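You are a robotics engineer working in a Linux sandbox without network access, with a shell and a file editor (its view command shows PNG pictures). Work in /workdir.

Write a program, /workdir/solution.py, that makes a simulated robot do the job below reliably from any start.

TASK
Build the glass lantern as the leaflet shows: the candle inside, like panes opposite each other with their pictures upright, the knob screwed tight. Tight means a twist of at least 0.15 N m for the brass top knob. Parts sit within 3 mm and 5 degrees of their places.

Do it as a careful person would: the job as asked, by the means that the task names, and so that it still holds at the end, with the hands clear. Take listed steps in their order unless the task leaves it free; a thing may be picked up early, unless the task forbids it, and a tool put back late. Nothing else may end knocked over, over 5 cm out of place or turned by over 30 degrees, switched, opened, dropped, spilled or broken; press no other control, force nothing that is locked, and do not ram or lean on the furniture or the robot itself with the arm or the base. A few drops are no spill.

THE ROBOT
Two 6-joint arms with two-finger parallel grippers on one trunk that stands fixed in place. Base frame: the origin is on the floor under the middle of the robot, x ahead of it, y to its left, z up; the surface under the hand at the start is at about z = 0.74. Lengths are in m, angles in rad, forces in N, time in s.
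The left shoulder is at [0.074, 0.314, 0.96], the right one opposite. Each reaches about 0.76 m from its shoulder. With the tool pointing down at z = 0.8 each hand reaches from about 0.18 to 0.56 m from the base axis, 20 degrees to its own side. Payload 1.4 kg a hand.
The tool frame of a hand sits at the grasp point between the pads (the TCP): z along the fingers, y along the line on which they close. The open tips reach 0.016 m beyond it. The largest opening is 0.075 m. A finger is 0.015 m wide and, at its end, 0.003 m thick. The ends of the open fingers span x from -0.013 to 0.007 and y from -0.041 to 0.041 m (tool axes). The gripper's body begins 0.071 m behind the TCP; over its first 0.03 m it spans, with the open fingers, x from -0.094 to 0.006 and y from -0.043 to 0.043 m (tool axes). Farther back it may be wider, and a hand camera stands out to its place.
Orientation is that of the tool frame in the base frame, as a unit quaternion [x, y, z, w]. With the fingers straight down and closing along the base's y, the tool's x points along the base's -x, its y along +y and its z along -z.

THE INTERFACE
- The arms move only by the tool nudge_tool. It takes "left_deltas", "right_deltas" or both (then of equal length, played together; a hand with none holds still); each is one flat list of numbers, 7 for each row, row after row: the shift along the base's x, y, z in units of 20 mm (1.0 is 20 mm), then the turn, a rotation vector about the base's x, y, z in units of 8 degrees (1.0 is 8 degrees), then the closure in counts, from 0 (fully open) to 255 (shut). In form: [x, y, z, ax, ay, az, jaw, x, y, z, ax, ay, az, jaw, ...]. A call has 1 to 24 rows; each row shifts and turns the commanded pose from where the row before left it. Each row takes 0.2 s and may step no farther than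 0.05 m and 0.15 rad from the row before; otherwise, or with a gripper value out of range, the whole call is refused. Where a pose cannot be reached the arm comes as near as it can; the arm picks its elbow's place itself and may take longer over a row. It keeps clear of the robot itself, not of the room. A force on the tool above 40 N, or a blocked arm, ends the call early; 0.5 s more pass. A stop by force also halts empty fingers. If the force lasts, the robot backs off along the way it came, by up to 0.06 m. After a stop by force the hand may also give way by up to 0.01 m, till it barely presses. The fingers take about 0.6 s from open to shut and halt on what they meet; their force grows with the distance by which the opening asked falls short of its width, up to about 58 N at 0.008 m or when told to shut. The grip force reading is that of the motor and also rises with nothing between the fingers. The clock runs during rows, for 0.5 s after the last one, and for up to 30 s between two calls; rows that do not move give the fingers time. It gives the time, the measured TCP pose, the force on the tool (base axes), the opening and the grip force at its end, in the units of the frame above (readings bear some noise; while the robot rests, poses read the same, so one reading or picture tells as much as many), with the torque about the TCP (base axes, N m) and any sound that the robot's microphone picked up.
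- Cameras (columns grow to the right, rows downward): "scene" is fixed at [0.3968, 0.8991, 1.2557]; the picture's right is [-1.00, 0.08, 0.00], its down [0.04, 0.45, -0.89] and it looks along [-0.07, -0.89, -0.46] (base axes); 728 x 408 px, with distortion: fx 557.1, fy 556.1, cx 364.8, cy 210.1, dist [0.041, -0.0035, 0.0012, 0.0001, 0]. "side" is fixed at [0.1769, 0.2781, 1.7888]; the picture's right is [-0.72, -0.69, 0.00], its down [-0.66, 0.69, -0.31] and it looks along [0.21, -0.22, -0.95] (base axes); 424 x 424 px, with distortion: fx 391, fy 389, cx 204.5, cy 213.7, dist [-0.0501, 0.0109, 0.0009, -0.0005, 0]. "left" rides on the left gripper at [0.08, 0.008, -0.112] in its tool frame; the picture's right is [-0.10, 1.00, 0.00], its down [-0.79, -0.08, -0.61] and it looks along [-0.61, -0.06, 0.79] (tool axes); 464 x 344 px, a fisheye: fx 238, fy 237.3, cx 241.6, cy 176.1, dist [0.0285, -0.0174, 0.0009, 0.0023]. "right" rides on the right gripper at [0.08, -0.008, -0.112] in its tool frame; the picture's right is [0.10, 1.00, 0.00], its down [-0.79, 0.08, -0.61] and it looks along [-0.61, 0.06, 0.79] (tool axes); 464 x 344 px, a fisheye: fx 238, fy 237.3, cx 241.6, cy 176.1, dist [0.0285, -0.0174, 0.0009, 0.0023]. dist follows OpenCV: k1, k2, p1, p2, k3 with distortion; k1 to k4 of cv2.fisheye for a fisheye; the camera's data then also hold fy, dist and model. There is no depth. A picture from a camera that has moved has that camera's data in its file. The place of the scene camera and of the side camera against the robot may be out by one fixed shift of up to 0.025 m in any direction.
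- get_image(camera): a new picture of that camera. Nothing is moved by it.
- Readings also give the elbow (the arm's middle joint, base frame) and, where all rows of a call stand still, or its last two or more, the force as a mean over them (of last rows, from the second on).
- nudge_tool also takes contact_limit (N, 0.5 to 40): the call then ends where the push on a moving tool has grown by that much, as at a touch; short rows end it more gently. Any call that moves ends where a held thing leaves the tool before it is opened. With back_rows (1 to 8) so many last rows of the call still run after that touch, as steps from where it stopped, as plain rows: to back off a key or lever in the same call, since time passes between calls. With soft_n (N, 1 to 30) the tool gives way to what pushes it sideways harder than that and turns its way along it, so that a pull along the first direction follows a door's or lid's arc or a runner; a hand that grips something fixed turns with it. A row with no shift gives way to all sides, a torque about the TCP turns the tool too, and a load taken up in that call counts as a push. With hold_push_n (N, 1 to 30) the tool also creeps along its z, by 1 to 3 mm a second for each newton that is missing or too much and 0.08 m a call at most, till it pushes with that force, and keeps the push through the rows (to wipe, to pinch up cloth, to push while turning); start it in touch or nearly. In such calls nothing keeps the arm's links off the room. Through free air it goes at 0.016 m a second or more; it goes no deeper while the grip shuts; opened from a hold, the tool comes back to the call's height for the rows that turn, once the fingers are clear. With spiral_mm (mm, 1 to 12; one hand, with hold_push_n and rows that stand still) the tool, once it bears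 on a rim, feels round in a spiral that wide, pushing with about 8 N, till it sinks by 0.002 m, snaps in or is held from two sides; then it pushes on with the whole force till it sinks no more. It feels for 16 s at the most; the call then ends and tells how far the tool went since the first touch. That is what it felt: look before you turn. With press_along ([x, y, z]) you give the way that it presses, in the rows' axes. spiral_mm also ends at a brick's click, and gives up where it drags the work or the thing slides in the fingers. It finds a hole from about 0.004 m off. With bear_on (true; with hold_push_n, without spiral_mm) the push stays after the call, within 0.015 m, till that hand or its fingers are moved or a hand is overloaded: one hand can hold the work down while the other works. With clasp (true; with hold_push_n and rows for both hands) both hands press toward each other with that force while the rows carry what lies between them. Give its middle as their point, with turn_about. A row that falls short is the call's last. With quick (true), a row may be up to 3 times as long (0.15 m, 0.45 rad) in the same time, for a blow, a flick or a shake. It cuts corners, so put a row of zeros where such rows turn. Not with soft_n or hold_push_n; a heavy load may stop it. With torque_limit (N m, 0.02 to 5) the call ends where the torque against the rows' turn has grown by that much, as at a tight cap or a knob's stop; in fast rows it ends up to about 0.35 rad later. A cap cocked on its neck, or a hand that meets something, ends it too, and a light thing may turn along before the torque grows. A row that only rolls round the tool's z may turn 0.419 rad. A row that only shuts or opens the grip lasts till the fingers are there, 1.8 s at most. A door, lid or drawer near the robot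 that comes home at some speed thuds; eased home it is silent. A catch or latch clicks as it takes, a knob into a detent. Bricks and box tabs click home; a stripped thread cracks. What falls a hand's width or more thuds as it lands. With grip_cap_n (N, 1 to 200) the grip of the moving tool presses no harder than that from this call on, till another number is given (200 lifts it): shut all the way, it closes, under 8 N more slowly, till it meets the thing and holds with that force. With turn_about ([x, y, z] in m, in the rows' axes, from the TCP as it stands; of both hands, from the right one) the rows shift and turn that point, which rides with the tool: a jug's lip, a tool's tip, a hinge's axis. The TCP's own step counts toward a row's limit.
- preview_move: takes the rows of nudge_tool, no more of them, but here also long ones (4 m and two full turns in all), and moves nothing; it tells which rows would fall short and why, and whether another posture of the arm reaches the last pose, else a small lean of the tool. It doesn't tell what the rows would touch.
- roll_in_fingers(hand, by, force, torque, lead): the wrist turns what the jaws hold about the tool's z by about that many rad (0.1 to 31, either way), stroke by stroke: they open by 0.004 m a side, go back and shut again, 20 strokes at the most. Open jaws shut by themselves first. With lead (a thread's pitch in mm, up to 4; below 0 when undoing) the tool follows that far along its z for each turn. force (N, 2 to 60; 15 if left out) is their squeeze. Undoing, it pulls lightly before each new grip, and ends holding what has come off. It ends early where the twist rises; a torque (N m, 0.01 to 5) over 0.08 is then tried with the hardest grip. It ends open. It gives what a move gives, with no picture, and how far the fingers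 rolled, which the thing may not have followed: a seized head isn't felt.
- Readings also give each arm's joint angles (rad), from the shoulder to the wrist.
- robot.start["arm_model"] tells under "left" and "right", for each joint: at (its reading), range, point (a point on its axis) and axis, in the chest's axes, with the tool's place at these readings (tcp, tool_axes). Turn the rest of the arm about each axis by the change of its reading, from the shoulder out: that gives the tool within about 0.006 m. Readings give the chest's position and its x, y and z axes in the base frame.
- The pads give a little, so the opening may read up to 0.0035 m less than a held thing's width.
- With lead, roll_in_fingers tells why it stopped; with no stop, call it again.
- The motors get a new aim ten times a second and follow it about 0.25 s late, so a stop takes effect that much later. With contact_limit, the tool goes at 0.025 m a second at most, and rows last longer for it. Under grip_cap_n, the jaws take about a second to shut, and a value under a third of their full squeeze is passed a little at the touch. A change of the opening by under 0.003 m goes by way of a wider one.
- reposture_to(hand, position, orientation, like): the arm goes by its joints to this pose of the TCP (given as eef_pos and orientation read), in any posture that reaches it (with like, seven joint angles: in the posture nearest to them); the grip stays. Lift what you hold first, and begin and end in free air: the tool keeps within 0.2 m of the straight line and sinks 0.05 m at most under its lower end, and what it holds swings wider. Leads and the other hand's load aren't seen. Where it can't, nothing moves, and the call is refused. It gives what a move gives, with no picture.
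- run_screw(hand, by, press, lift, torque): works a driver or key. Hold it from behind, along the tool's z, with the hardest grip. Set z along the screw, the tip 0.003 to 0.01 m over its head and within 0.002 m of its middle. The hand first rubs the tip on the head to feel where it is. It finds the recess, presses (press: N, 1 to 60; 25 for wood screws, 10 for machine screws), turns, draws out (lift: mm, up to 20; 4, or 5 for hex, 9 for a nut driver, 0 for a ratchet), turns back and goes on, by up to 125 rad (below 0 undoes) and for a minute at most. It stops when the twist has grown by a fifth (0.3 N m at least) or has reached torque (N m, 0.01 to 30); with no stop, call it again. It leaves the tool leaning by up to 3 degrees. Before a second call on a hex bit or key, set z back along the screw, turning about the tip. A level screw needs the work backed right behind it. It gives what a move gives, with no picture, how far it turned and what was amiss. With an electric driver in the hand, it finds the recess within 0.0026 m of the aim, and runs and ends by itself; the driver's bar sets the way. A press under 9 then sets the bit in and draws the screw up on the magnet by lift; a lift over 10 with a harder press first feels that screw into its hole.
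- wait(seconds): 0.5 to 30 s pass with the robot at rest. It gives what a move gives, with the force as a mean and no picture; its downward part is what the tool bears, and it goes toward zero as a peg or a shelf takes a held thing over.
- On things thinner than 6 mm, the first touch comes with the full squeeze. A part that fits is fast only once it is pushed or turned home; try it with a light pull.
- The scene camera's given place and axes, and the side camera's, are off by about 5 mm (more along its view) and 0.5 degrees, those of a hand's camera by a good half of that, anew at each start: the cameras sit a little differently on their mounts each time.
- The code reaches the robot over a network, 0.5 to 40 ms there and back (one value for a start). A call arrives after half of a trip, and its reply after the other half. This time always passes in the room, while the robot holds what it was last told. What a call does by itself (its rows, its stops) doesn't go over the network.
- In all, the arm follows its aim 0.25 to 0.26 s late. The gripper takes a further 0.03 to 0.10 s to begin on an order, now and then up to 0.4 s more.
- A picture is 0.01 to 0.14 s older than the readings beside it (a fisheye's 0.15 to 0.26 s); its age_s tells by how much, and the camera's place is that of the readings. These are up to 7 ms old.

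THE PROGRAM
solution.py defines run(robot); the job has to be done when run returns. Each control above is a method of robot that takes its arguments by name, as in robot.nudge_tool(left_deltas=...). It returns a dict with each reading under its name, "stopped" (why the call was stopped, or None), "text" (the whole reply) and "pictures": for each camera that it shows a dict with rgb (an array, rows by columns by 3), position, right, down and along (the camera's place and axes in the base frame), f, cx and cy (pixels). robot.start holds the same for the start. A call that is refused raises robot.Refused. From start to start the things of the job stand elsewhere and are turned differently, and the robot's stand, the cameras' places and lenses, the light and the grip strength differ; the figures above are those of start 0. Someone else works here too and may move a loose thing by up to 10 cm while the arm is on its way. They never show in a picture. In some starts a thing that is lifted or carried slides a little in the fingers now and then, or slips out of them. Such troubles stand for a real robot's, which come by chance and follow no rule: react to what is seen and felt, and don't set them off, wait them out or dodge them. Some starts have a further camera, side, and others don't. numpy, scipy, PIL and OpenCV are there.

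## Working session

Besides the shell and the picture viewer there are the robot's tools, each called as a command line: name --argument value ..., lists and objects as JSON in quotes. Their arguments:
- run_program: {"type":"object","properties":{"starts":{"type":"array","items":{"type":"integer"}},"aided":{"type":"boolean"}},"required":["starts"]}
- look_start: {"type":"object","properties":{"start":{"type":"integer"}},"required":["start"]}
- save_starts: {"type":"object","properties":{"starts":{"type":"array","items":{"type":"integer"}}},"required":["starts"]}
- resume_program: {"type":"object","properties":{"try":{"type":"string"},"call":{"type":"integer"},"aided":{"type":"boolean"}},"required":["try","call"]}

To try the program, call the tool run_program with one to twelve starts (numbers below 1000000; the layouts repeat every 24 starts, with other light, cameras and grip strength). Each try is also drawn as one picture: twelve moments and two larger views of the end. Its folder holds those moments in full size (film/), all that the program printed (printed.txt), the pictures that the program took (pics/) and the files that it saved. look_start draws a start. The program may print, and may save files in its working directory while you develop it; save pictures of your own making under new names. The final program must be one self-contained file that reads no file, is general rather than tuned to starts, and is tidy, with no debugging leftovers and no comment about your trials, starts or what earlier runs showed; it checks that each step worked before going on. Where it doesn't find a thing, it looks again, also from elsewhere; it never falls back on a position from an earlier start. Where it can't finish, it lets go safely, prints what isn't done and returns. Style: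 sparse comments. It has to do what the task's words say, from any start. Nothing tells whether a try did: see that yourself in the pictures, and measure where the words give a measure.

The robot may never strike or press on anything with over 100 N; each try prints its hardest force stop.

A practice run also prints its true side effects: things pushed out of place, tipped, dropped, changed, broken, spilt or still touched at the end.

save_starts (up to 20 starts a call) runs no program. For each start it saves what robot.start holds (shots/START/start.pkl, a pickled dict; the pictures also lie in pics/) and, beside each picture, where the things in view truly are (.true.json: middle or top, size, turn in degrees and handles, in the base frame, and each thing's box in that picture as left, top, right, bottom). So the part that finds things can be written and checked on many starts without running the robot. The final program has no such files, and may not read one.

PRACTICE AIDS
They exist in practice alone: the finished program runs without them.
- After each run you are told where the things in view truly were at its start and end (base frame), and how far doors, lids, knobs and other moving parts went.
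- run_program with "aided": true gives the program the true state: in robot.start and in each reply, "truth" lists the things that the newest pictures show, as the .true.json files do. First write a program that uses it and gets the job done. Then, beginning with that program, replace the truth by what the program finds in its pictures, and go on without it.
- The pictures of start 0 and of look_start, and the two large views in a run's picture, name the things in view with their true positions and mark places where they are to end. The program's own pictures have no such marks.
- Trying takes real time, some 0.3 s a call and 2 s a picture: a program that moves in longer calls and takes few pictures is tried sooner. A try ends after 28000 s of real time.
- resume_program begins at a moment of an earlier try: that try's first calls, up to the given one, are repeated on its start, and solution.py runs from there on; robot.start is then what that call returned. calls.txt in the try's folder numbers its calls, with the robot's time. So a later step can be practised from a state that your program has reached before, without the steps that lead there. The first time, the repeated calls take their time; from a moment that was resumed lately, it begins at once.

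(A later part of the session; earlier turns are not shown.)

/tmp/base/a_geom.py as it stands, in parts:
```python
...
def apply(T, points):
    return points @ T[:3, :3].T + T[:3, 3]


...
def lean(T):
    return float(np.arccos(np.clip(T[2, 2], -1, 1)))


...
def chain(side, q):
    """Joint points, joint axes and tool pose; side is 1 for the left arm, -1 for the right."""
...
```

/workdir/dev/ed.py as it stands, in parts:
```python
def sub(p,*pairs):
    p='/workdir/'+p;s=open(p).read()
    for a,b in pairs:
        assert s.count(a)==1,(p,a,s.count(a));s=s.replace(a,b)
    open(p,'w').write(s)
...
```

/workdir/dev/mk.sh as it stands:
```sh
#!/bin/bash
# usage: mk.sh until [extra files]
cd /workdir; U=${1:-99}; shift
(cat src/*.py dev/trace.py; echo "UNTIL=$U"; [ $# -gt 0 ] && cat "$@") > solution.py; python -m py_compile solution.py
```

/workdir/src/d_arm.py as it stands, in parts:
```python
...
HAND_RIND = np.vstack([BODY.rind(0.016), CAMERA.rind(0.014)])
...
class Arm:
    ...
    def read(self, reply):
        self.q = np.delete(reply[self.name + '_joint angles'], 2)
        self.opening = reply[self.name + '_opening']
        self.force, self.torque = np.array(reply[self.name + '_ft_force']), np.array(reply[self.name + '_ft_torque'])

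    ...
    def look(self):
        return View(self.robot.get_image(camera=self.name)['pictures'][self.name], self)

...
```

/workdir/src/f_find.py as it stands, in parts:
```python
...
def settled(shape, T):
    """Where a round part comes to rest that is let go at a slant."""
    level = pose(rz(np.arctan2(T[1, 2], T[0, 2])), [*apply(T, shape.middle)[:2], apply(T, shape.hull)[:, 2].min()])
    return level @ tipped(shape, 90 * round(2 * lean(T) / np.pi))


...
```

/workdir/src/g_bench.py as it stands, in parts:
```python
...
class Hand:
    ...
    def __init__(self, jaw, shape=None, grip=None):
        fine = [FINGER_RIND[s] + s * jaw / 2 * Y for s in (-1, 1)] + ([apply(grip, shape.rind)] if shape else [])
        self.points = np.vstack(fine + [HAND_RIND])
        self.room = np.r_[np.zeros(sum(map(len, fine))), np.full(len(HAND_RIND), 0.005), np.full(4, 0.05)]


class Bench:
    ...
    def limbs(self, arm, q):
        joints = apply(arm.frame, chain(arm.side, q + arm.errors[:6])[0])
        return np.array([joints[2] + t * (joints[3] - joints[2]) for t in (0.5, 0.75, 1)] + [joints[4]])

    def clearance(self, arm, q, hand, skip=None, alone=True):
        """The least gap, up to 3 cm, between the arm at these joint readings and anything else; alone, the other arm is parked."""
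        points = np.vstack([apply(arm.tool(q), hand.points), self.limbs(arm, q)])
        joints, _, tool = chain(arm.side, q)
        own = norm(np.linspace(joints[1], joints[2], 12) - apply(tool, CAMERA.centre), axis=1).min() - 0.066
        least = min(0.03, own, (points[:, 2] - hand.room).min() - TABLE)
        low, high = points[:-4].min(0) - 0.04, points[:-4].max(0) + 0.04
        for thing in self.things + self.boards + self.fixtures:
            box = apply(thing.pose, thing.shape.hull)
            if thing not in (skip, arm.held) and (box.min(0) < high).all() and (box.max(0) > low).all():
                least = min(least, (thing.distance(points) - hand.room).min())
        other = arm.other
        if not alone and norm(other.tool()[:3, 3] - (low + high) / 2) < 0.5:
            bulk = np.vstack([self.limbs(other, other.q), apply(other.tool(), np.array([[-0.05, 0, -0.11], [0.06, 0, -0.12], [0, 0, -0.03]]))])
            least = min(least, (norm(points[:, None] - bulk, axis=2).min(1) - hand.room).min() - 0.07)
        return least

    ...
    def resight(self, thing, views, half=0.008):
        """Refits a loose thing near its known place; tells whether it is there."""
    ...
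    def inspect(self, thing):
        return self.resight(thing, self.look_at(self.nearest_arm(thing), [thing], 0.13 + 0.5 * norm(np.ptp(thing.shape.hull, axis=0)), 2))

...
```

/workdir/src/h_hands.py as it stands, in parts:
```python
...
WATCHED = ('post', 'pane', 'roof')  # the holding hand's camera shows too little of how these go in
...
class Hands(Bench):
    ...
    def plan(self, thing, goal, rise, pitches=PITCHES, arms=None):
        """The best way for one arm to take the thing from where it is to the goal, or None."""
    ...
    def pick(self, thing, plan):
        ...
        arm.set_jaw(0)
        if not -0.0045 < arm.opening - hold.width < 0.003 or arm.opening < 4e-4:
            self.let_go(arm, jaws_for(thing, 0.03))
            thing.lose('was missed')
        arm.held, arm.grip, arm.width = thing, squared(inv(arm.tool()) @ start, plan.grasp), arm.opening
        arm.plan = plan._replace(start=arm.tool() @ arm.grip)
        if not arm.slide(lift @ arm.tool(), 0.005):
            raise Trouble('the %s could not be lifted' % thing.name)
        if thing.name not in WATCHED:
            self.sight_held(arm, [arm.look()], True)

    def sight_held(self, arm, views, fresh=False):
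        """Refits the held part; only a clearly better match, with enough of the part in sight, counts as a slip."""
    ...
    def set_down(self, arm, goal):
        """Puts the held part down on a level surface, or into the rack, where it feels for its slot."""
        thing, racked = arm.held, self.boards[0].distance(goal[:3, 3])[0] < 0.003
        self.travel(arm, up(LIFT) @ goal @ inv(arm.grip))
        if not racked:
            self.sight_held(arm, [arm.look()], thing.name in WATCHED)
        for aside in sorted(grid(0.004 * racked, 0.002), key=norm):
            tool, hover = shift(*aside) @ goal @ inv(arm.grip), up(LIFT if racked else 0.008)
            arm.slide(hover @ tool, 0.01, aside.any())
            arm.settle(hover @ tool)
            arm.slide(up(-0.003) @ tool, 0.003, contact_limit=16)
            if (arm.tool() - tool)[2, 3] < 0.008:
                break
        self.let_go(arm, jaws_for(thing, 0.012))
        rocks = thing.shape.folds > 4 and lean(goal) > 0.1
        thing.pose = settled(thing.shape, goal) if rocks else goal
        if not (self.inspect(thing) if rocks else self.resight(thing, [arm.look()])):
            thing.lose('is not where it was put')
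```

```bash
cd /workdir && cat > /tmp/e.py <<'EOF'
exec(open('/workdir/dev/ed.py').read())
sub('src/g_bench.py',
("np.full(len(HAND_RIND), 0.005), np.full(4, 0.05)]","np.full(len(HAND_RIND), 0.005), 0.04, np.full(4, 0.05)]"),
('''        joints = apply(arm.frame, chain(arm.side, q + arm.errors[:6])[0])
        return np.array([joints[2] + t * (joints[3] - joints[2]) for t in (0.5, 0.75, 1)] + [joints[4]])
''','''        """Points in the wrist's motor, the wrist and the forearm."""
        joints, axes, _ = chain(arm.side, q + arm.errors[:6])
        wrist = [joints[4] + 0.06 * arm.side * axes[4], joints[4]]
        return apply(arm.frame, np.array(wrist + [joints[2] + t * (joints[3] - joints[2]) for t in (0.5, 0.75, 1)]))
'''),
("low, high = points[:-4].min(0) - 0.04, points[:-4].max(0) + 0.04","low, high = points[:-3].min(0) - 0.045, points[:-3].max(0) + 0.045"))
sub('src/h_hands.py',
('''        if thing.name not in WATCHED:
            self.sight_held(arm, [arm.look()], True)
''','''        if thing.name not in WATCHED and self.sight_held(arm, [arm.look()], True).match < 0.35:  # it did not rest as it seemed to
            self.set_down(arm, arm.plan.start)
'''),
('''        rocks = thing.shape.folds > 4 and lean(goal) > 0.1
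        thing.pose = settled(thing.shape, goal) if rocks else goal
        if not (self.inspect(thing) if rocks else self.resight(thing, [arm.look()])):
''','''        rolls = thing.shape.folds > 4
        thing.pose = settled(thing.shape, goal) if rolls and lean(goal) > 0.1 else goal
        if not (self.inspect(thing) if rolls else self.resight(thing, [arm.look()])):
'''))
EOF
python /tmp/e.py; cat dev/fake.py | head -60; cat dev/lib.py | head -20
```

```text
# offline planning check from saved survey states: python dev/fake.py RUN_DIR...
import sys,pickle,os,numpy as np
os.makedirs('/tmp/fake',exist_ok=True);os.chdir('/tmp/fake')
exec(open('/workdir/solution.py').read())
def surveyed(d):
    global R,LOG,B
    LOG=open('/dev/null','w')
    if d.isdigit():
        f=f'/workdir/dev/sv_{d}';os.makedirs(f,exist_ok=True)
        if not os.path.exists(f+'/state1.pkl'):
            L=pickle.load(open(glob.glob(f'/workdir/runs/00[67]_start{d}/log.pkl')[0],'rb'));P=[];last=None
            for n,k,r in L:
                if n=='get_image': P.append((last,r))
                else: last=r
            class F:
                start=L[0][2];Refused=Exception
                def get_image(s,camera): l,r=P.pop(0);B.left.read(l);B.right.read(l);return r
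            R=Rec(F());B=Builder(R);B.travel=lambda *a:None;B.inspect=lambda t:True;B.survey();del B.travel,B.inspect;Pk(open(f+'/state1.pkl','wb')).dump(B)
        d=f
    R=Rec(type('F',(),dict(start={},Refused=KeyError))());B=restore(d+'/state1.pkl',R);patch(B)
    for a in B.arms: a.q=a.aim=a.solve(spot(a,*PARKED))
    exec(os.environ.get('X',''),globals())
    return B
def dry(B):
    o=[]
    def pick(t,p): o.append('%s:%s%.0f%s/%.1f'%(t.name[:4],p.arm.name[0],np.degrees(np.arctan2(-p.grasp[0,2],-p.grasp[2,2]))+.01,'' if not p.lean else 'L%d'%p.lean,p.cost));B.cur=t;a=p.arm;a.held,a.plan,a.grip=t,p,inv(p.grasp)
    def sd(arm,g): arm.held=None;B.cur.pose=g;o.append('->%.2f,%.2f'%tuple(g[:2,3])+(',%.0f'%(np.degrees(heading(g))%90))*(B.cur is B.plinth))
    def fit(t,seat):
        try: p=B.bring(t,seat)
        except Trouble as e: o.append('!!'+str(e));p=None
        if p and t.name in WATCHED:
            a=p.arm;a.held,a.grip,q0=t,inv(p.grasp),a.q;t.pose=up(HOLDS[t.name].entry+HOVER)@p.end;a.q=a.solve(t.pose@p.grasp);got=[]
            def tr(arm,T,alone=True): s=apply(inv(t.pose),(T@arm.mount)[:3,3]);got.append('w%.0f/%.0f'%(np.degrees(np.arctan2(abs(s[0]),abs(s[1]))),100*norm(s[:2])))
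            B.travel=tr
            try: B.watch(a,aligned(seat,inv(B.plinth.pose)@p.end,t.shape.folds))
            except Trouble as e: got.append('!!nowatch')
            o.extend(got);a.held,a.q=None,q0
        if p: p.arm.held=None
        t.seat=seat;t.pose=B.plinth.pose@seat;t.done=True
        if t is B.knob and p:
            ok=[leeway(p.arm.solve(p.end@pose(rz(a))@p.grasp))>.06 for a in np.arange(-30,31)*.1];o.append('span%.1f'%(.1*sum(len(list(itertools.takewhile(bool,x))) for x in(ok[30:],ok[29::-1]))))
    B.pick,B.set_down,B.look_at,B.fit_in=pick,sd,lambda *a:[],fit
    B.surveyed,B.placed=True,False
    for t in B.things: t.done=False
    for k,(n,step) in enumerate(B.agenda()):
        try: step()
        except Trouble as e: o.append('!!'+str(e));break
    return o
if 'fake' in sys.argv[0]:
  for d in sys.argv[1:]:
    B=surveyed(d);t0=time.time();o=dry(B);print(d[-2:],*o,'%.0fs'%(time.time()-t0))
import sys,glob,pickle,time
sys.path.insert(0,'/workdir/dev')
from mont import mont
for f in sorted(glob.glob('/workdir/src/*.py')): exec(compile(open(f).read(),f,'exec'))
np.set_printoptions(precision=2,suppress=True,linewidth=200)
def draw(v,items,z=2,box=None):
    im=cv2.resize(v.rgb[...,::-1],None,fx=z,fy=z,interpolation=cv2.INTER_CUBIC);allp=[np.zeros((0,2))]
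    for it in items:
        sh,T=it[:2];col=it[2] if len(it)>2 else (0,255,0)
        P=apply(T,sh.contour(apply(inv(T),v.eye))[0]);uv=v.project(P[v.sees(P,it[3] if len(it)>3 else ())]);allp.append(uv)
        for p in (uv+0.5)*z-0.5: cv2.circle(im,(int(p[0]*16),int(p[1]*16)),10,col,-1,cv2.LINE_AA,4)
    if box:
        allp=np.vstack(allp);c=(allp.mean(0)*z).astype(int) if len(allp) else np.array([box,box]);x=np.clip(c[0]-box//2,0,im.shape[1]-box);y=np.clip(c[1]-box//2,0,im.shape[0]-box);im=im[y:y+box,x:x+box]
    return im
def pics(run):
    """(hand, picture, opening, truth, tag) of a run, old or new log format"""
    L=pickle.load(open(f'/workdir/runs/{run}/log.pkl','rb'));out=[]
    if len(L[0])==2:
        last=L[0][1]
        for e in L:
```

```bash
cd /workdir && dev/mk.sh 99 && (OMP_NUM_THREADS=1 timeout 250 python dev/fake.py /workdir/runs/044_start{107,96,110} > /tmp/f1.txt 2>&1 & OMP_NUM_THREADS=1 timeout 250 python dev/fake.py /workdir/runs/041_start{76,79,88} > /tmp/f2.txt 2>&1; wait); cat /tmp/f1.txt /tmp/f2.txt | cut -c1-420
```

```text
07 plin:l0/0.5 ->0.36,0.11,30 cup:r0/0.6 cand:r0/0.7 post:l0/0.6 w17/24 post:l0/0.5 w26/24 post:l0/0.6 w50/32 post:l-10/0.7 w39/28 pane:l-10/0.8 w22/28 pane:l0/0.8 w25/28 pane:l-10/0.8 w26/24 pane:l-20/1.2 w17/31 roof:r-20/0.9 w27/28 cowl:r-30/1.0 knob:r-20/1.0 ->0.27,-0.01 knob:l0/0.7 span3.4 15s
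96 cup:l0/0.5 ->0.29,-0.07 plin:l0/0.6 ->0.36,0.11,30 cup:l0/0.5 cand:r0/0.7 post:l0/0.6 w17/24 post:l0/0.6 w26/24 post:l0/0.6 w50/32 post:l0/0.7 w39/28 pane:l-10/0.8 w22/28 pane:l0/0.8 w25/28 pane:l-10/0.8 w26/24 pane:l-20/1.1 w35/32 roof:r-20/0.9 w27/26 cowl:r-30/1.0 knob:l0/0.7 span3.4 13s
10 plin:l0/0.5 ->0.33,0.13,30 cup:r0/0.7 cand:r-20/0.8 post:l0/0.6 w21/24 post:l0/0.6 w31/24 post:l0/0.6 w55/32 post:l-10/0.7 w44/28 pane:l-10/0.9 w26/28 pane:l-10/0.9 w3/28 pane:l-10/0.8 w32/24 pane:l-30/1.3 w13/28 roof:r-30/1.0 w44/24 cowl:l-20/0.9 knob:r0/0.5 ->0.27,-0.05 knob:l0/0.7 span3.3 18s
76 cup:l0/0.5 ->0.30,-0.01 plin:l0/0.5 ->0.30,0.15,30 cup:l0/0.5 cand:l0/0.6 post:l0/0.6 w25/24 post:l0/0.6 w34/24 post:l0/0.6 w76/32 post:l-10/0.7 w48/28 pane:l-10/0.8 w30/28 pane:l-10/0.9 w1/31 pane:l-10/0.8 w36/32 pane:l-20/1.1 w27/28 roof:l-20/1.0 w68/28 cowl:r-30/1.0 knob:r0/0.6 ->0.23,-0.01 knob:l0/0.7 span3.6 19s
79 plin:r0/0.7 ->0.34,-0.03,0 cup:r0/0.5 cand:r0/0.5 post:l0/0.6 w54/27 post:l-10/0.7 w46/22 post:l-20/0.9 w52/24 post:l-20/0.9 w28/28 pane:l-20/1.0 w23/28 pane:l-30/1.2 w39/22 pane:l-40/1.4 w16/28 pane:l-20L5/1.4 w32/27 roof:r0/0.6 w68/28 cowl:r0/0.6 knob:r40/1.3 ->0.28,-0.17 knob:r0/0.7 span3.3 19s
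88 plin:r0/0.5 ->0.36,-0.03,0 cup:r0/0.5 cand:r0/0.5 post:l-10/0.8 w29/28 post:l0/0.6 w53/27 post:l-10/0.8 w24/27 post:l-30/1.0 w33/22 pane:r-40/1.3 w26/24 pane:l-20/1.0 w25/28 pane:l-20/1.0 w48/24 pane:l-40/1.4 w1/28 roof:r0/0.7 w66/28 cowl:r-30/1.0 knob:r0/1.2 span0.9 28s
```

run_program --starts '[128,129,135,139,140,131,121,122,124,125,126,127]'

```text
start 128: the program ran to its end; ended at 1217 s after 698 calls; force stops 0; side effects: none; picture: runs/045_start128/film.png
truly, at the start (base frame, m): lantern plinth middle [0.409, 0.143, 0.753], turned 132.0 degrees; grooved post middle [0.304, 0.343, 0.818], turned -86.0 degrees; grooved post middle [0.368, 0.347, 0.818], turned -86.0 degrees; grooved post middle [0.432, 0.351, 0.818], turned -86.0 degrees; grooved post middle [0.496, 0.356, 0.818], turned -86.0 degrees; sand dollar pane middle [0.363, 0.467, 0.805], turned -86.0 degrees; starfish pane middle [0.299, 0.463, 0.805], turned -86.0 degrees; starfish pane middle [0.427, 0.471, 0.805], turned -86.0 degrees; sand dollar pane middle [0.491, 0.476, 0.805], turned -86.0 degrees; brass candle cup middle [0.233, 0.22, 0.752], turned 40.0 degrees; stub candle middle [0.236, 0.051, 0.758], turned 133.0 degrees; lantern roof middle [0.502, -0.039, 0.778], turned -93.0 degrees; copper cowl middle [0.486, -0.286, 0.76], turned 166.0 degrees; brass top knob middle [0.232, -0.14, 0.754], turned -41.0 degrees; roof board middle [0.404, -0.18, 0.746], turned -90.0 degrees; pane board middle [0.395, 0.429, 0.749], turned -86.0 degrees
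truly, at the end (base frame, m): lantern plinth middle [0.354, 0.105, 0.753], turned 119.0 degrees; grooved post middle [0.374, 0.173, 0.826], turned -151.0 degrees; grooved post middle [0.286, 0.124, 0.826], turned -151.0 degrees; grooved post middle [0.335, 0.037, 0.826], turned -152.0 degrees; grooved post middle [0.422, 0.086, 0.826], turned -152.0 degrees; sand dollar pane middle [0.33, 0.149, 0.825], turned -152.0 degrees; starfish pane middle [0.398, 0.129, 0.825], turned 119.0 degrees; starfish pane middle [0.31, 0.081, 0.825], turned 118.0 degrees; sand dollar pane middle [0.378, 0.061, 0.825], turned -152.0 degrees; brass candle cup middle [0.354, 0.105, 0.766], turned 25.0 degrees; stub candle middle [0.355, 0.105, 0.776], turned 162.0 degrees; lantern roof middle [0.354, 0.105, 0.915], turned -61.0 degrees; copper cowl middle [0.353, 0.105, 0.926], turned -136.0 degrees; brass top knob middle [0.354, 0.105, 0.948], turned -23.0 degrees; pane board middle [0.395, 0.429, 0.749], turned -86.0 degrees; roof board middle [0.404, -0.18, 0.746], turned -90.0 degrees
Trying again: the candle is not where it was.
ended

start 129: the program ran to its end; ended at 1385 s after 800 calls; force stops 0; side effects: none; picture: runs/045_start129/film.png
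truly, at the start (base frame, m): lantern plinth middle [0.475, 0.099, 0.753], turned 157.0 degrees; grooved post middle [0.302, 0.34, 0.818], turned -90.0 degrees; grooved post middle [0.366, 0.34, 0.818], turned -90.0 degrees; grooved post middle [0.43, 0.34, 0.818], turned -90.0 degrees; grooved post middle [0.494, 0.34, 0.818], turned -90.0 degrees; sand dollar pane middle [0.369, 0.46, 0.805], turned -90.0 degrees; starfish pane middle [0.305, 0.46, 0.805], turned -90.0 degrees; starfish pane middle [0.433, 0.46, 0.805], turned -90.0 degrees; sand dollar pane middle [0.497, 0.46, 0.805], turned -90.0 degrees; brass candle cup middle [0.288, -0.007, 0.752], turned -176.0 degrees; stub candle middle [0.23, -0.124, 0.758], turned 94.0 degrees; lantern roof middle [0.448, -0.14, 0.781], turned -90.0 degrees; copper cowl middle [0.544, -0.288, 0.757], turned 79.0 degrees; brass top knob middle [0.562, -0.194, 0.754], turned 12.0 degrees; roof board middle [0.398, -0.18, 0.746], turned -90.0 degrees; pane board middle [0.398, 0.42, 0.749], turned -90.0 degrees
truly, at the end (base frame, m): lantern plinth middle [0.371, 0.087, 0.753], turned 120.0 degrees; grooved post middle [0.39, 0.156, 0.826], turned -151.0 degrees; grooved post middle [0.302, 0.106, 0.826], turned -151.0 degrees; grooved post middle [0.352, 0.019, 0.826], turned -151.0 degrees; grooved post middle [0.439, 0.068, 0.826], turned -151.0 degrees; sand dollar pane middle [0.347, 0.131, 0.825], turned -151.0 degrees; starfish pane middle [0.414, 0.112, 0.825], turned 119.0 degrees; starfish pane middle [0.327, 0.064, 0.825], turned 119.0 degrees; sand dollar pane middle [0.395, 0.044, 0.825], turned -151.0 degrees; brass candle cup middle [0.371, 0.088, 0.766], turned -146.0 degrees; stub candle middle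 [0.37, 0.088, 0.776], turned 123.0 degrees; lantern roof middle [0.37, 0.087, 0.915], turned -61.0 degrees; copper cowl middle [0.371, 0.088, 0.926], turned 121.0 degrees; brass top knob middle [0.37, 0.087, 0.948], turned -176.0 degrees; pane board middle [0.398, 0.42, 0.749], turned -90.0 degrees; roof board middle [0.398, -0.18, 0.746], turned -90.0 degrees
Trying again: the roof does not sit in its place.
Trying again: the knob slipped out of the fingers.
ended

start 135: the program ran to its end; ended at 1295 s after 735 calls; force stops 0; side effects: none; picture: runs/045_start135/film.png
truly, at the start (base frame, m): lantern plinth middle [0.477, 0.137, 0.753], turned 29.0 degrees; grooved post middle [0.3, 0.34, 0.818], turned -89.0 degrees; grooved post middle [0.363, 0.341, 0.818], turned -89.0 degrees; grooved post middle [0.427, 0.343, 0.818], turned -89.0 degrees; grooved post middle [0.491, 0.344, 0.818], turned -89.0 degrees; sand dollar pane middle [0.364, 0.462, 0.805], turned -89.0 degrees; starfish pane middle [0.3, 0.46, 0.805], turned -89.0 degrees; starfish pane middle [0.428, 0.463, 0.805], turned -89.0 degrees; sand dollar pane middle [0.492, 0.464, 0.805], turned -89.0 degrees; brass candle cup middle [0.468, -0.133, 0.764], turned -179.0 degrees; stub candle middle [0.297, 0.133, 0.758], turned -164.0 degrees; lantern roof middle [0.307, -0.292, 0.781], turned -133.0 degrees; copper cowl middle [0.457, -0.335, 0.748], turned 76.0 degrees; brass top knob middle [0.578, -0.164, 0.754], turned 68.0 degrees; pane board middle [0.394, 0.422, 0.749], turned -89.0 degrees; roof board middle [0.398, -0.18, 0.746], turned -90.0 degrees
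truly, at the end (base frame, m): lantern plinth middle [0.354, 0.104, 0.753], turned 29.0 degrees; grooved post middle [0.374, 0.172, 0.826], turned -151.0 degrees; grooved post middle [0.286, 0.123, 0.826], turned -151.0 degrees; grooved post middle [0.334, 0.036, 0.826], turned -151.0 degrees; grooved post middle [0.422, 0.084, 0.826], turned -62.0 degrees; sand dollar pane middle [0.33, 0.148, 0.825], turned -152.0 degrees; starfish pane middle [0.398, 0.128, 0.825], turned 118.0 degrees; starfish pane middle [0.31, 0.08, 0.825], turned 118.0 degrees; sand dollar pane middle [0.378, 0.06, 0.825], turned -152.0 degrees; brass candle cup middle [0.354, 0.104, 0.766], turned -60.0 degrees; stub candle middle [0.355, 0.104, 0.776], turned -149.0 degrees; lantern roof middle [0.354, 0.104, 0.915], turned -151.0 degrees; copper cowl middle [0.354, 0.104, 0.926], turned -150.0 degrees; brass top knob middle [0.354, 0.104, 0.948], turned 26.0 degrees; pane board middle [0.394, 0.422, 0.749], turned -89.0 degrees; roof board middle [0.398, -0.18, 0.746], turned -90.0 degrees
ended

start 139: the program ran to its end; ended at 1307 s after 737 calls; force stops 0; side effects: none; picture: runs/045_start139/film.png
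truly, at the start (base frame, m): lantern plinth middle [0.357, -0.099, 0.753], turned 110.0 degrees; grooved post middle [0.297, 0.133, 0.818], turned -90.0 degrees; grooved post middle [0.361, 0.134, 0.818], turned -90.0 degrees; grooved post middle [0.425, 0.135, 0.818], turned -90.0 degrees; grooved post middle [0.489, 0.135, 0.818], turned -90.0 degrees; sand dollar pane middle [0.363, 0.254, 0.805], turned -90.0 degrees; starfish pane middle [0.299, 0.253, 0.805], turned -90.0 degrees; starfish pane middle [0.427, 0.255, 0.805], turned -90.0 degrees; sand dollar pane middle [0.491, 0.255, 0.805], turned -90.0 degrees; brass candle cup middle [0.316, -0.369, 0.764], turned -42.0 degrees; stub candle middle [0.414, -0.546, 0.758], turned 162.0 degrees; lantern roof middle [0.448, -0.34, 0.781], turned -90.0 degrees; copper cowl middle [0.331, -0.46, 0.76], turned 24.0 degrees; brass top knob middle [0.285, -0.232, 0.754], turned 19.0 degrees; roof board middle [0.398, -0.38, 0.746], turned -90.0 degrees; pane board middle [0.392, 0.214, 0.749], turned -90.0 degrees
truly, at the end (base frame, m): lantern plinth middle [0.339, -0.059, 0.753], turned 165.0 degrees; grooved post middle [0.401, -0.024, 0.826], turned -106.0 degrees; grooved post middle [0.304, 0.002, 0.826], turned 164.0 degrees; grooved post middle [0.277, -0.094, 0.826], turned -106.0 degrees; grooved post middle [0.374, -0.121, 0.826], turned -106.0 degrees; sand dollar pane middle [0.291, -0.045, 0.825], turned -106.0 degrees; starfish pane middle [0.353, -0.011, 0.825], turned -16.0 degrees; starfish pane middle [0.325, -0.107, 0.825], turned -16.0 degrees; sand dollar pane middle [0.387, -0.073, 0.825], turned -106.0 degrees; brass candle cup middle [0.338, -0.058, 0.766], turned 19.0 degrees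; stub candle middle [0.338, -0.058, 0.776], turned -110.0 degrees; lantern roof middle [0.339, -0.059, 0.915], turned -16.0 degrees; copper cowl middle [0.34, -0.059, 0.926], turned 113.0 degrees; brass top knob middle [0.339, -0.059, 0.948], turned -67.0 degrees; roof board middle [0.398, -0.38, 0.746], turned -90.0 degrees; pane board middle [0.391, 0.214, 0.749], turned -89.0 degrees
ended

start 140: the program ran to its end; ended at 1286 s after 709 calls; force stops 0; side effects: none; picture: runs/045_start140/film.png
truly, at the start (base frame, m): lantern plinth middle [0.317, 0.057, 0.753], turned -37.0 degrees; grooved post middle [0.303, 0.233, 0.818], turned -85.0 degrees; grooved post middle [0.367, 0.238, 0.818], turned -85.0 degrees; grooved post middle [0.431, 0.243, 0.818], turned -85.0 degrees; grooved post middle [0.495, 0.248, 0.818], turned -85.0 degrees; sand dollar pane middle [0.361, 0.358, 0.805], turned -85.0 degrees; starfish pane middle [0.297, 0.353, 0.805], turned -85.0 degrees; starfish pane middle [0.424, 0.363, 0.805], turned -85.0 degrees; sand dollar pane middle [0.488, 0.368, 0.805], turned -85.0 degrees; brass candle cup middle [0.302, -0.415, 0.759], turned 132.0 degrees; stub candle middle [0.464, -0.367, 0.77], turned 173.0 degrees; lantern roof middle [0.365, -0.2, 0.781], turned 167.0 degrees; copper cowl middle [0.387, -0.382, 0.76], turned 22.0 degrees; brass top knob middle [0.56, -0.261, 0.754], turned 60.0 degrees; roof board middle [0.398, -0.28, 0.746], turned -90.0 degrees; pane board middle [0.393, 0.32, 0.749], turned -85.0 degrees
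truly, at the end (base frame, m): lantern plinth middle [0.327, 0.076, 0.753], turned -76.0 degrees; grooved post middle [0.363, 0.136, 0.826], turned -76.0 degrees; grooved post middle [0.266, 0.112, 0.826], turned -166.0 degrees; grooved post middle [0.291, 0.015, 0.826], turned -166.0 degrees; grooved post middle [0.387, 0.039, 0.826], turned -76.0 degrees; sand dollar pane middle [0.315, 0.124, 0.825], turned -167.0 degrees; starfish pane middle [0.375, 0.087, 0.825], turned 103.0 degrees; starfish pane middle [0.278, 0.064, 0.825], turned 104.0 degrees; sand dollar pane middle [0.338, 0.027, 0.825], turned -167.0 degrees; brass candle cup middle [0.326, 0.076, 0.766], turned -94.0 degrees; stub candle middle [0.328, 0.076, 0.776], turned -112.0 degrees; lantern roof middle [0.327, 0.076, 0.915], turned -166.0 degrees; copper cowl middle [0.327, 0.075, 0.926], turned 95.0 degrees; brass top knob middle [0.327, 0.076, 0.948], turned 94.0 degrees; pane board middle [0.393, 0.32, 0.749], turned -85.0 degrees; roof board middle [0.398, -0.28, 0.746], turned -90.0 degrees
Trying again: the plinth is not where it was.
Trying again: no free way for the right arm.
Trying again: a straight move is out of reach.
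ended

start 131: the program ran to its end; ended at 1301 s after 731 calls; force stops 0; side effects: none; picture: runs/045_start131/film.png
truly, at the start (base frame, m): lantern plinth middle [0.351, 0.065, 0.753], turned -20.0 degrees; grooved post middle [0.355, 0.259, 0.818], turned -86.0 degrees; grooved post middle [0.419, 0.263, 0.818], turned -86.0 degrees; grooved post middle [0.483, 0.267, 0.818], turned -86.0 degrees; grooved post middle [0.547, 0.272, 0.818], turned -86.0 degrees; sand dollar pane middle [0.414, 0.383, 0.805], turned -86.0 degrees; starfish pane middle [0.351, 0.379, 0.805], turned -86.0 degrees; starfish pane middle [0.478, 0.387, 0.805], turned -86.0 degrees; sand dollar pane middle [0.542, 0.392, 0.805], turned -86.0 degrees; brass candle cup middle [0.414, -0.123, 0.752], turned -64.0 degrees; stub candle middle [0.389, -0.42, 0.764], turned 164.0 degrees; lantern roof middle [0.371, -0.277, 0.781], turned -50.0 degrees; copper cowl middle [0.572, -0.23, 0.76], turned 178.0 degrees; brass top knob middle [0.577, -0.427, 0.754], turned 110.0 degrees; pane board middle [0.446, 0.345, 0.749], turned -86.0 degrees; roof board middle [0.448, -0.28, 0.746], turned -90.0 degrees
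truly, at the end (base frame, m): lantern plinth middle [0.355, 0.103, 0.753], turned -60.0 degrees; grooved post middle [0.374, 0.171, 0.826], turned -151.0 degrees; grooved post middle [0.287, 0.121, 0.826], turned -151.0 degrees; grooved post middle [0.336, 0.034, 0.826], turned -150.0 degrees; grooved post middle [0.423, 0.084, 0.826], turned -151.0 degrees; sand dollar pane middle [0.331, 0.146, 0.825], turned -151.0 degrees; starfish pane middle [0.399, 0.127, 0.825], turned 119.0 degrees; starfish pane middle [0.311, 0.078, 0.825], turned 119.0 degrees; sand dollar pane middle [0.379, 0.059, 0.825], turned -151.0 degrees; brass candle cup middle [0.356, 0.102, 0.766], turned 56.0 degrees; stub candle middle [0.355, 0.104, 0.776], turned 57.0 degrees; lantern roof middle [0.355, 0.103, 0.915], turned -61.0 degrees; copper cowl middle [0.356, 0.103, 0.926], turned -137.0 degrees; brass top knob middle [0.355, 0.103, 0.948], turned -142.0 degrees; pane board middle [0.446, 0.345, 0.749], turned -86.0 degrees; roof board middle [0.448, -0.28, 0.746], turned -90.0 degrees
Trying again: the candle is not where it was.
ended

start 121: the program ran to its end; ended at 1314 s after 807 calls; force stops 0; side effects: none; picture: runs/045_start121/film.png
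truly, at the start (base frame, m): lantern plinth middle [0.411, 0.021, 0.753], turned -126.0 degrees; grooved post middle [0.402, 0.19, 0.818], turned -90.0 degrees; grooved post middle [0.466, 0.19, 0.818], turned -90.0 degrees; grooved post middle [0.53, 0.19, 0.818], turned -90.0 degrees; grooved post middle [0.594, 0.19, 0.818], turned -90.0 degrees; sand dollar pane middle [0.469, 0.31, 0.805], turned -90.0 degrees; starfish pane middle [0.405, 0.31, 0.805], turned -90.0 degrees; starfish pane middle [0.533, 0.31, 0.805], turned -90.0 degrees; sand dollar pane middle [0.597, 0.31, 0.805], turned -90.0 degrees; brass candle cup middle [0.396, -0.154, 0.752], turned -81.0 degrees; stub candle middle [0.453, -0.471, 0.764], turned 82.0 degrees; lantern roof middle [0.575, -0.237, 0.781], turned 145.0 degrees; copper cowl middle [0.337, -0.392, 0.754], turned 110.0 degrees; brass top knob middle [0.354, -0.269, 0.754], turned 114.0 degrees; roof board middle [0.498, -0.33, 0.746], turned -90.0 degrees; pane board middle [0.498, 0.27, 0.749], turned -90.0 degrees
truly, at the end (base frame, m): lantern plinth middle [0.354, 0.061, 0.753], turned -90.0 degrees; grooved post middle [0.304, 0.111, 0.826], turned -91.0 degrees; grooved post middle [0.304, 0.011, 0.826], turned -91.0 degrees; grooved post middle [0.403, 0.01, 0.826], turned -90.0 degrees; grooved post middle [0.404, 0.11, 0.826], turned -91.0 degrees; sand dollar pane middle [0.404, 0.06, 0.825], turned 89.0 degrees; starfish pane middle [0.355, 0.111, 0.825], turned 179.0 degrees; starfish pane middle [0.353, 0.011, 0.825], turned 179.0 degrees; sand dollar pane middle [0.304, 0.062, 0.825], turned 89.0 degrees; brass candle cup middle [0.354, 0.061, 0.766], turned -96.0 degrees; stub candle middle [0.354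, 0.062, 0.776], turned -141.0 degrees; lantern roof middle [0.354, 0.061, 0.915], turned -91.0 degrees; copper cowl middle [0.354, 0.061, 0.926], turned -95.0 degrees; brass top knob middle [0.354, 0.061, 0.948], turned 164.0 degrees; roof board middle [0.498, -0.33, 0.746], turned -90.0 degrees; pane board middle [0.494, 0.27, 0.749], turned -90.0 degrees
ended

start 122: the program ran to its end; ended at 1217 s after 683 calls; force stops 0; side effects: none; picture: runs/045_start122/film.png
truly, at the start (base frame, m): lantern plinth middle [0.487, 0.12, 0.753], turned 119.0 degrees; grooved post middle [0.399, 0.28, 0.818], turned -87.0 degrees; grooved post middle [0.463, 0.283, 0.818], turned -87.0 degrees; grooved post middle [0.527, 0.285, 0.818], turned -87.0 degrees; grooved post middle [0.591, 0.288, 0.818], turned -87.0 degrees; sand dollar pane middle [0.461, 0.403, 0.805], turned -87.0 degrees; starfish pane middle [0.397, 0.4, 0.805], turned -87.0 degrees; starfish pane middle [0.525, 0.405, 0.805], turned -87.0 degrees; sand dollar pane middle [0.589, 0.408, 0.805], turned -87.0 degrees; brass candle cup middle [0.351, -0.047, 0.752], turned -145.0 degrees; stub candle middle [0.367, -0.277, 0.77], turned -86.0 degrees; lantern roof middle [0.548, -0.19, 0.781], turned -90.0 degrees; copper cowl middle [0.545, -0.41, 0.748], turned 121.0 degrees; brass top knob middle [0.532, -0.064, 0.754], turned 147.0 degrees; roof board middle [0.498, -0.23, 0.746], turned -90.0 degrees; pane board middle [0.492, 0.364, 0.749], turned -87.0 degrees
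truly, at the end (base frame, m): lantern plinth middle [0.355, 0.105, 0.753], turned 90.0 degrees; grooved post middle [0.406, 0.155, 0.826], turned -91.0 degrees; grooved post middle [0.306, 0.156, 0.826], turned -91.0 degrees; grooved post middle [0.305, 0.056, 0.826], turned 90.0 degrees; grooved post middle [0.405, 0.055, 0.826], turned -90.0 degrees; sand dollar pane middle [0.305, 0.106, 0.825], turned 89.0 degrees; starfish pane middle [0.357, 0.155, 0.825], turned 179.0 degrees; starfish pane middle [0.354, 0.055, 0.825], turned 179.0 degrees; sand dollar pane middle [0.405, 0.104, 0.825], turned 89.0 degrees; brass candle cup middle [0.356, 0.106, 0.766], turned -130.0 degrees; stub candle middle [0.356, 0.106, 0.776], turned 48.0 degrees; lantern roof middle [0.355, 0.105, 0.915], turned -1.0 degrees; copper cowl middle [0.355, 0.106, 0.926], turned -166.0 degrees; brass top knob middle [0.355, 0.105, 0.948], turned -134.0 degrees; pane board middle [0.491, 0.364, 0.749], turned -87.0 degrees; roof board middle [0.498, -0.23, 0.746], turned -90.0 degrees
ended

start 124: the program ran to its end; ended at 1357 s after 768 calls; force stops 0; side effects: none; picture: runs/045_start124/film.png
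truly, at the start (base frame, m): lantern plinth middle [0.438, 0.148, 0.753], turned 141.0 degrees; grooved post middle [0.3, 0.36, 0.818], turned -88.0 degrees; grooved post middle [0.364, 0.362, 0.818], turned -88.0 degrees; grooved post middle [0.428, 0.364, 0.818], turned -88.0 degrees; grooved post middle [0.492, 0.367, 0.818], turned -88.0 degrees; sand dollar pane middle [0.363, 0.482, 0.805], turned -88.0 degrees; starfish pane middle [0.299, 0.48, 0.805], turned -88.0 degrees; starfish pane middle [0.427, 0.484, 0.805], turned -88.0 degrees; sand dollar pane middle [0.491, 0.487, 0.805], turned -88.0 degrees; brass candle cup middle [0.266, 0.127, 0.752], turned -178.0 degrees; stub candle middle [0.318, -0.088, 0.77], turned -151.0 degrees; lantern roof middle [0.478, -0.055, 0.781], turned -144.0 degrees; copper cowl middle [0.407, -0.269, 0.76], turned 87.0 degrees; brass top knob middle [0.376, -0.201, 0.766], turned -43.0 degrees; pane board middle [0.393, 0.443, 0.749], turned -88.0 degrees; roof board middle [0.398, -0.18, 0.746], turned -90.0 degrees
truly, at the end (base frame, m): lantern plinth middle [0.293, 0.15, 0.753], turned 120.0 degrees; grooved post middle [0.312, 0.219, 0.826], turned -60.0 degrees; grooved post middle [0.225, 0.169, 0.826], turned -150.0 degrees; grooved post middle [0.274, 0.082, 0.826], turned -150.0 degrees; grooved post middle [0.361, 0.132, 0.826], turned -150.0 degrees; sand dollar pane middle [0.269, 0.194, 0.825], turned -151.0 degrees; starfish pane middle [0.337, 0.175, 0.825], turned 119.0 degrees; starfish pane middle [0.249, 0.126, 0.825], turned 119.0 degrees; sand dollar pane middle [0.317, 0.107, 0.825], turned -151.0 degrees; brass candle cup middle [0.293, 0.15, 0.766], turned -171.0 degrees; stub candle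 middle [0.293, 0.151, 0.776], turned 164.0 degrees; lantern roof middle [0.293, 0.15, 0.915], turned -150.0 degrees; copper cowl middle [0.292, 0.15, 0.926], turned 146.0 degrees; brass top knob middle [0.293, 0.15, 0.948], turned -9.0 degrees; pane board middle [0.393, 0.443, 0.749], turned -88.0 degrees; roof board middle [0.398, -0.18, 0.746], turned -90.0 degrees
Trying again: the cup slipped out of the fingers.
ended

start 125: the program ran to its end; ended at 1295 s after 769 calls; force stops 0; side effects: none; picture: runs/045_start125/film.png
truly, at the start (base frame, m): lantern plinth middle [0.422, 0.068, 0.753], turned -126.0 degrees; grooved post middle [0.402, 0.34, 0.818], turned -90.0 degrees; grooved post middle [0.466, 0.34, 0.818], turned -90.0 degrees; grooved post middle [0.53, 0.34, 0.818], turned -90.0 degrees; grooved post middle [0.594, 0.34, 0.818], turned -90.0 degrees; sand dollar pane middle [0.469, 0.46, 0.805], turned -90.0 degrees; starfish pane middle [0.405, 0.46, 0.805], turned -90.0 degrees; starfish pane middle [0.533, 0.46, 0.805], turned -90.0 degrees; sand dollar pane middle [0.597, 0.46, 0.805], turned -90.0 degrees; brass candle cup middle [0.643, 0.046, 0.752], turned 13.0 degrees; stub candle middle [0.578, -0.017, 0.76], turned 6.0 degrees; lantern roof middle [0.546, -0.175, 0.781], turned 91.0 degrees; copper cowl middle [0.385, -0.271, 0.76], turned 45.0 degrees; brass top knob middle [0.458, -0.321, 0.754], turned -80.0 degrees; pane board middle [0.498, 0.42, 0.749], turned -90.0 degrees; roof board middle [0.498, -0.18, 0.746], turned -90.0 degrees
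truly, at the end (base frame, m): lantern plinth middle [0.369, 0.089, 0.753], turned -165.0 degrees; grooved post middle [0.405, 0.15, 0.826], turned -166.0 degrees; grooved post middle [0.308, 0.125, 0.826], turned -165.0 degrees; grooved post middle [0.333, 0.028, 0.826], turned -76.0 degrees; grooved post middle [0.43, 0.053, 0.826], turned -166.0 degrees; sand dollar pane middle [0.358, 0.138, 0.825], turned -166.0 degrees; starfish pane middle [0.418, 0.102, 0.825], turned 104.0 degrees; starfish pane middle [0.321, 0.078, 0.825], turned 104.0 degrees; sand dollar pane middle [0.381, 0.041, 0.825], turned -166.0 degrees; brass candle cup middle [0.37, 0.089, 0.766], turned -2.0 degrees; stub candle middle [0.37, 0.088, 0.776], turned -162.0 degrees; lantern roof middle [0.369, 0.089, 0.915], turned 104.0 degrees; copper cowl middle [0.37, 0.089, 0.926], turned 89.0 degrees; brass top knob middle [0.369, 0.089, 0.948], turned 104.0 degrees; pane board middle [0.498, 0.42, 0.749], turned -90.0 degrees
ended

start 126: the program ran to its end; ended at 1769 s after 998 calls; force stops 0; side effects: lantern post2 is still touched; picture: runs/045_start126/film.png
truly, at the start (base frame, m): lantern plinth middle [0.564, 0.089, 0.753], turned -39.0 degrees; grooved post middle [0.404, 0.303, 0.818], turned -85.0 degrees; grooved post middle [0.468, 0.308, 0.818], turned -85.0 degrees; grooved post middle [0.532, 0.313, 0.818], turned -85.0 degrees; grooved post middle [0.596, 0.318, 0.818], turned -85.0 degrees; sand dollar pane middle [0.462, 0.427, 0.805], turned -85.0 degrees; starfish pane middle [0.398, 0.422, 0.805], turned -85.0 degrees; starfish pane middle [0.526, 0.432, 0.805], turned -85.0 degrees; sand dollar pane middle [0.589, 0.438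, 0.805], turned -85.0 degrees; brass candle cup middle [0.36, 0.078, 0.752], turned 52.0 degrees; stub candle middle [0.469, -0.083, 0.758], turned 159.0 degrees; lantern roof middle [0.434, -0.309, 0.781], turned -169.0 degrees; copper cowl middle [0.586, -0.365, 0.756], turned 31.0 degrees; brass top knob middle [0.662, -0.28, 0.754], turned -158.0 degrees; pane board middle [0.494, 0.39, 0.749], turned -85.0 degrees; roof board middle [0.498, -0.23, 0.746], turned -90.0 degrees
truly, at the end (base frame, m): lantern plinth middle [0.37, 0.091, 0.753], turned 16.0 degrees; grooved post middle [0.41, 0.155, 0.827], turned -74.0 degrees; grooved post middle [0.308, 0.126, 0.826], turned -163.0 degrees; grooved post middle [0.11, -0.003, 0.149], turned -152.0 degrees; grooved post middle [0.438, 0.059, 0.827], turned -164.0 degrees; sand dollar pane middle [0.356, 0.14, 0.825], turned -164.0 degrees; starfish pane middle [0.424, 0.107, 0.825], turned 107.0 degrees; starfish pane middle [0.321, 0.078, 0.825], turned 105.0 degrees; sand dollar pane middle [0.374, 0.078, 0.796], turned -169.0 degrees; brass candle cup middle [0.37, 0.092, 0.766], turned 68.0 degrees; stub candle middle [0.369, 0.093, 0.776], turned -97.0 degrees; lantern roof middle [0.434, -0.309, 0.781], turned -169.0 degrees; copper cowl middle [0.586, -0.365, 0.756], turned 31.0 degrees; brass top knob middle [0.662, -0.28, 0.754], turned -158.0 degrees; pane board middle [0.488, 0.389, 0.749], turned -85.0 degrees; roof board middle [0.498, -0.23, 0.746], turned -90.0 degrees
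Trying again: the pane does not sit in its place.
Trying again: the post does not show in its place.
Trying again: the pane is not where it was put.
Trying again: the pane cannot be found.
Trying again: the pane cannot be found.
Trying again: the pane cannot be found.
FAILED 10 the post and all steps after it, as the pane cannot be found

start 127: the program ran to its end; ended at 1252 s after 732 calls; force stops 0; side effects: none; picture: runs/045_start127/film.png
truly, at the start (base frame, m): lantern plinth middle [0.539, -0.014, 0.753], turned -84.0 degrees; grooved post middle [0.347, 0.143, 0.818], turned -92.0 degrees; grooved post middle [0.411, 0.141, 0.818], turned -92.0 degrees; grooved post middle [0.475, 0.139, 0.818], turned -92.0 degrees; grooved post middle [0.539, 0.137, 0.818], turned -92.0 degrees; sand dollar pane middle [0.418, 0.261, 0.805], turned -92.0 degrees; starfish pane middle [0.354, 0.262, 0.805], turned -92.0 degrees; starfish pane middle [0.482, 0.259, 0.805], turned -92.0 degrees; sand dollar pane middle [0.545, 0.257, 0.805], turned -92.0 degrees; brass candle cup middle [0.28, -0.202, 0.752], turned -9.0 degrees; stub candle middle [0.45, -0.462, 0.77], turned 20.0 degrees; lantern roof middle [0.511, -0.301, 0.781], turned -151.0 degrees; copper cowl middle [0.337, -0.475, 0.76], turned 0.0 degrees; brass top knob middle [0.575, -0.519, 0.754], turned 113.0 degrees; pane board middle [0.445, 0.22, 0.749], turned -92.0 degrees; roof board middle [0.461, -0.375, 0.746], turned -93.0 degrees
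truly, at the end (base frame, m): lantern plinth middle [0.337, -0.03, 0.753], turned -90.0 degrees; grooved post middle [0.387, 0.02, 0.826], turned -90.0 degrees; grooved post middle [0.287, 0.02, 0.826], turned -90.0 degrees; grooved post middle [0.287, -0.08, 0.826], turned -180.0 degrees; grooved post middle [0.387, -0.08, 0.826], turned 180.0 degrees; sand dollar pane middle [0.387, -0.031, 0.825], turned -91.0 degrees; starfish pane middle [0.337, 0.02, 0.825], turned 0.0 degrees; starfish pane middle [0.336, -0.08, 0.825], turned -1.0 degrees; sand dollar pane middle [0.287, -0.029, 0.825], turned -91.0 degrees; brass candle cup middle [0.336, -0.029, 0.766], turned 7.0 degrees; stub candle middle [0.337, -0.03, 0.776], turned 96.0 degrees; lantern roof middle [0.337, -0.03, 0.915], turned 180.0 degrees; copper cowl middle [0.336, -0.031, 0.926], turned 120.0 degrees; brass top knob middle [0.337, -0.03, 0.948], turned -59.0 degrees; roof board middle [0.461, -0.375, 0.746], turned -93.0 degrees; pane board middle [0.445, 0.22, 0.749], turned -91.0 degrees
ended
```

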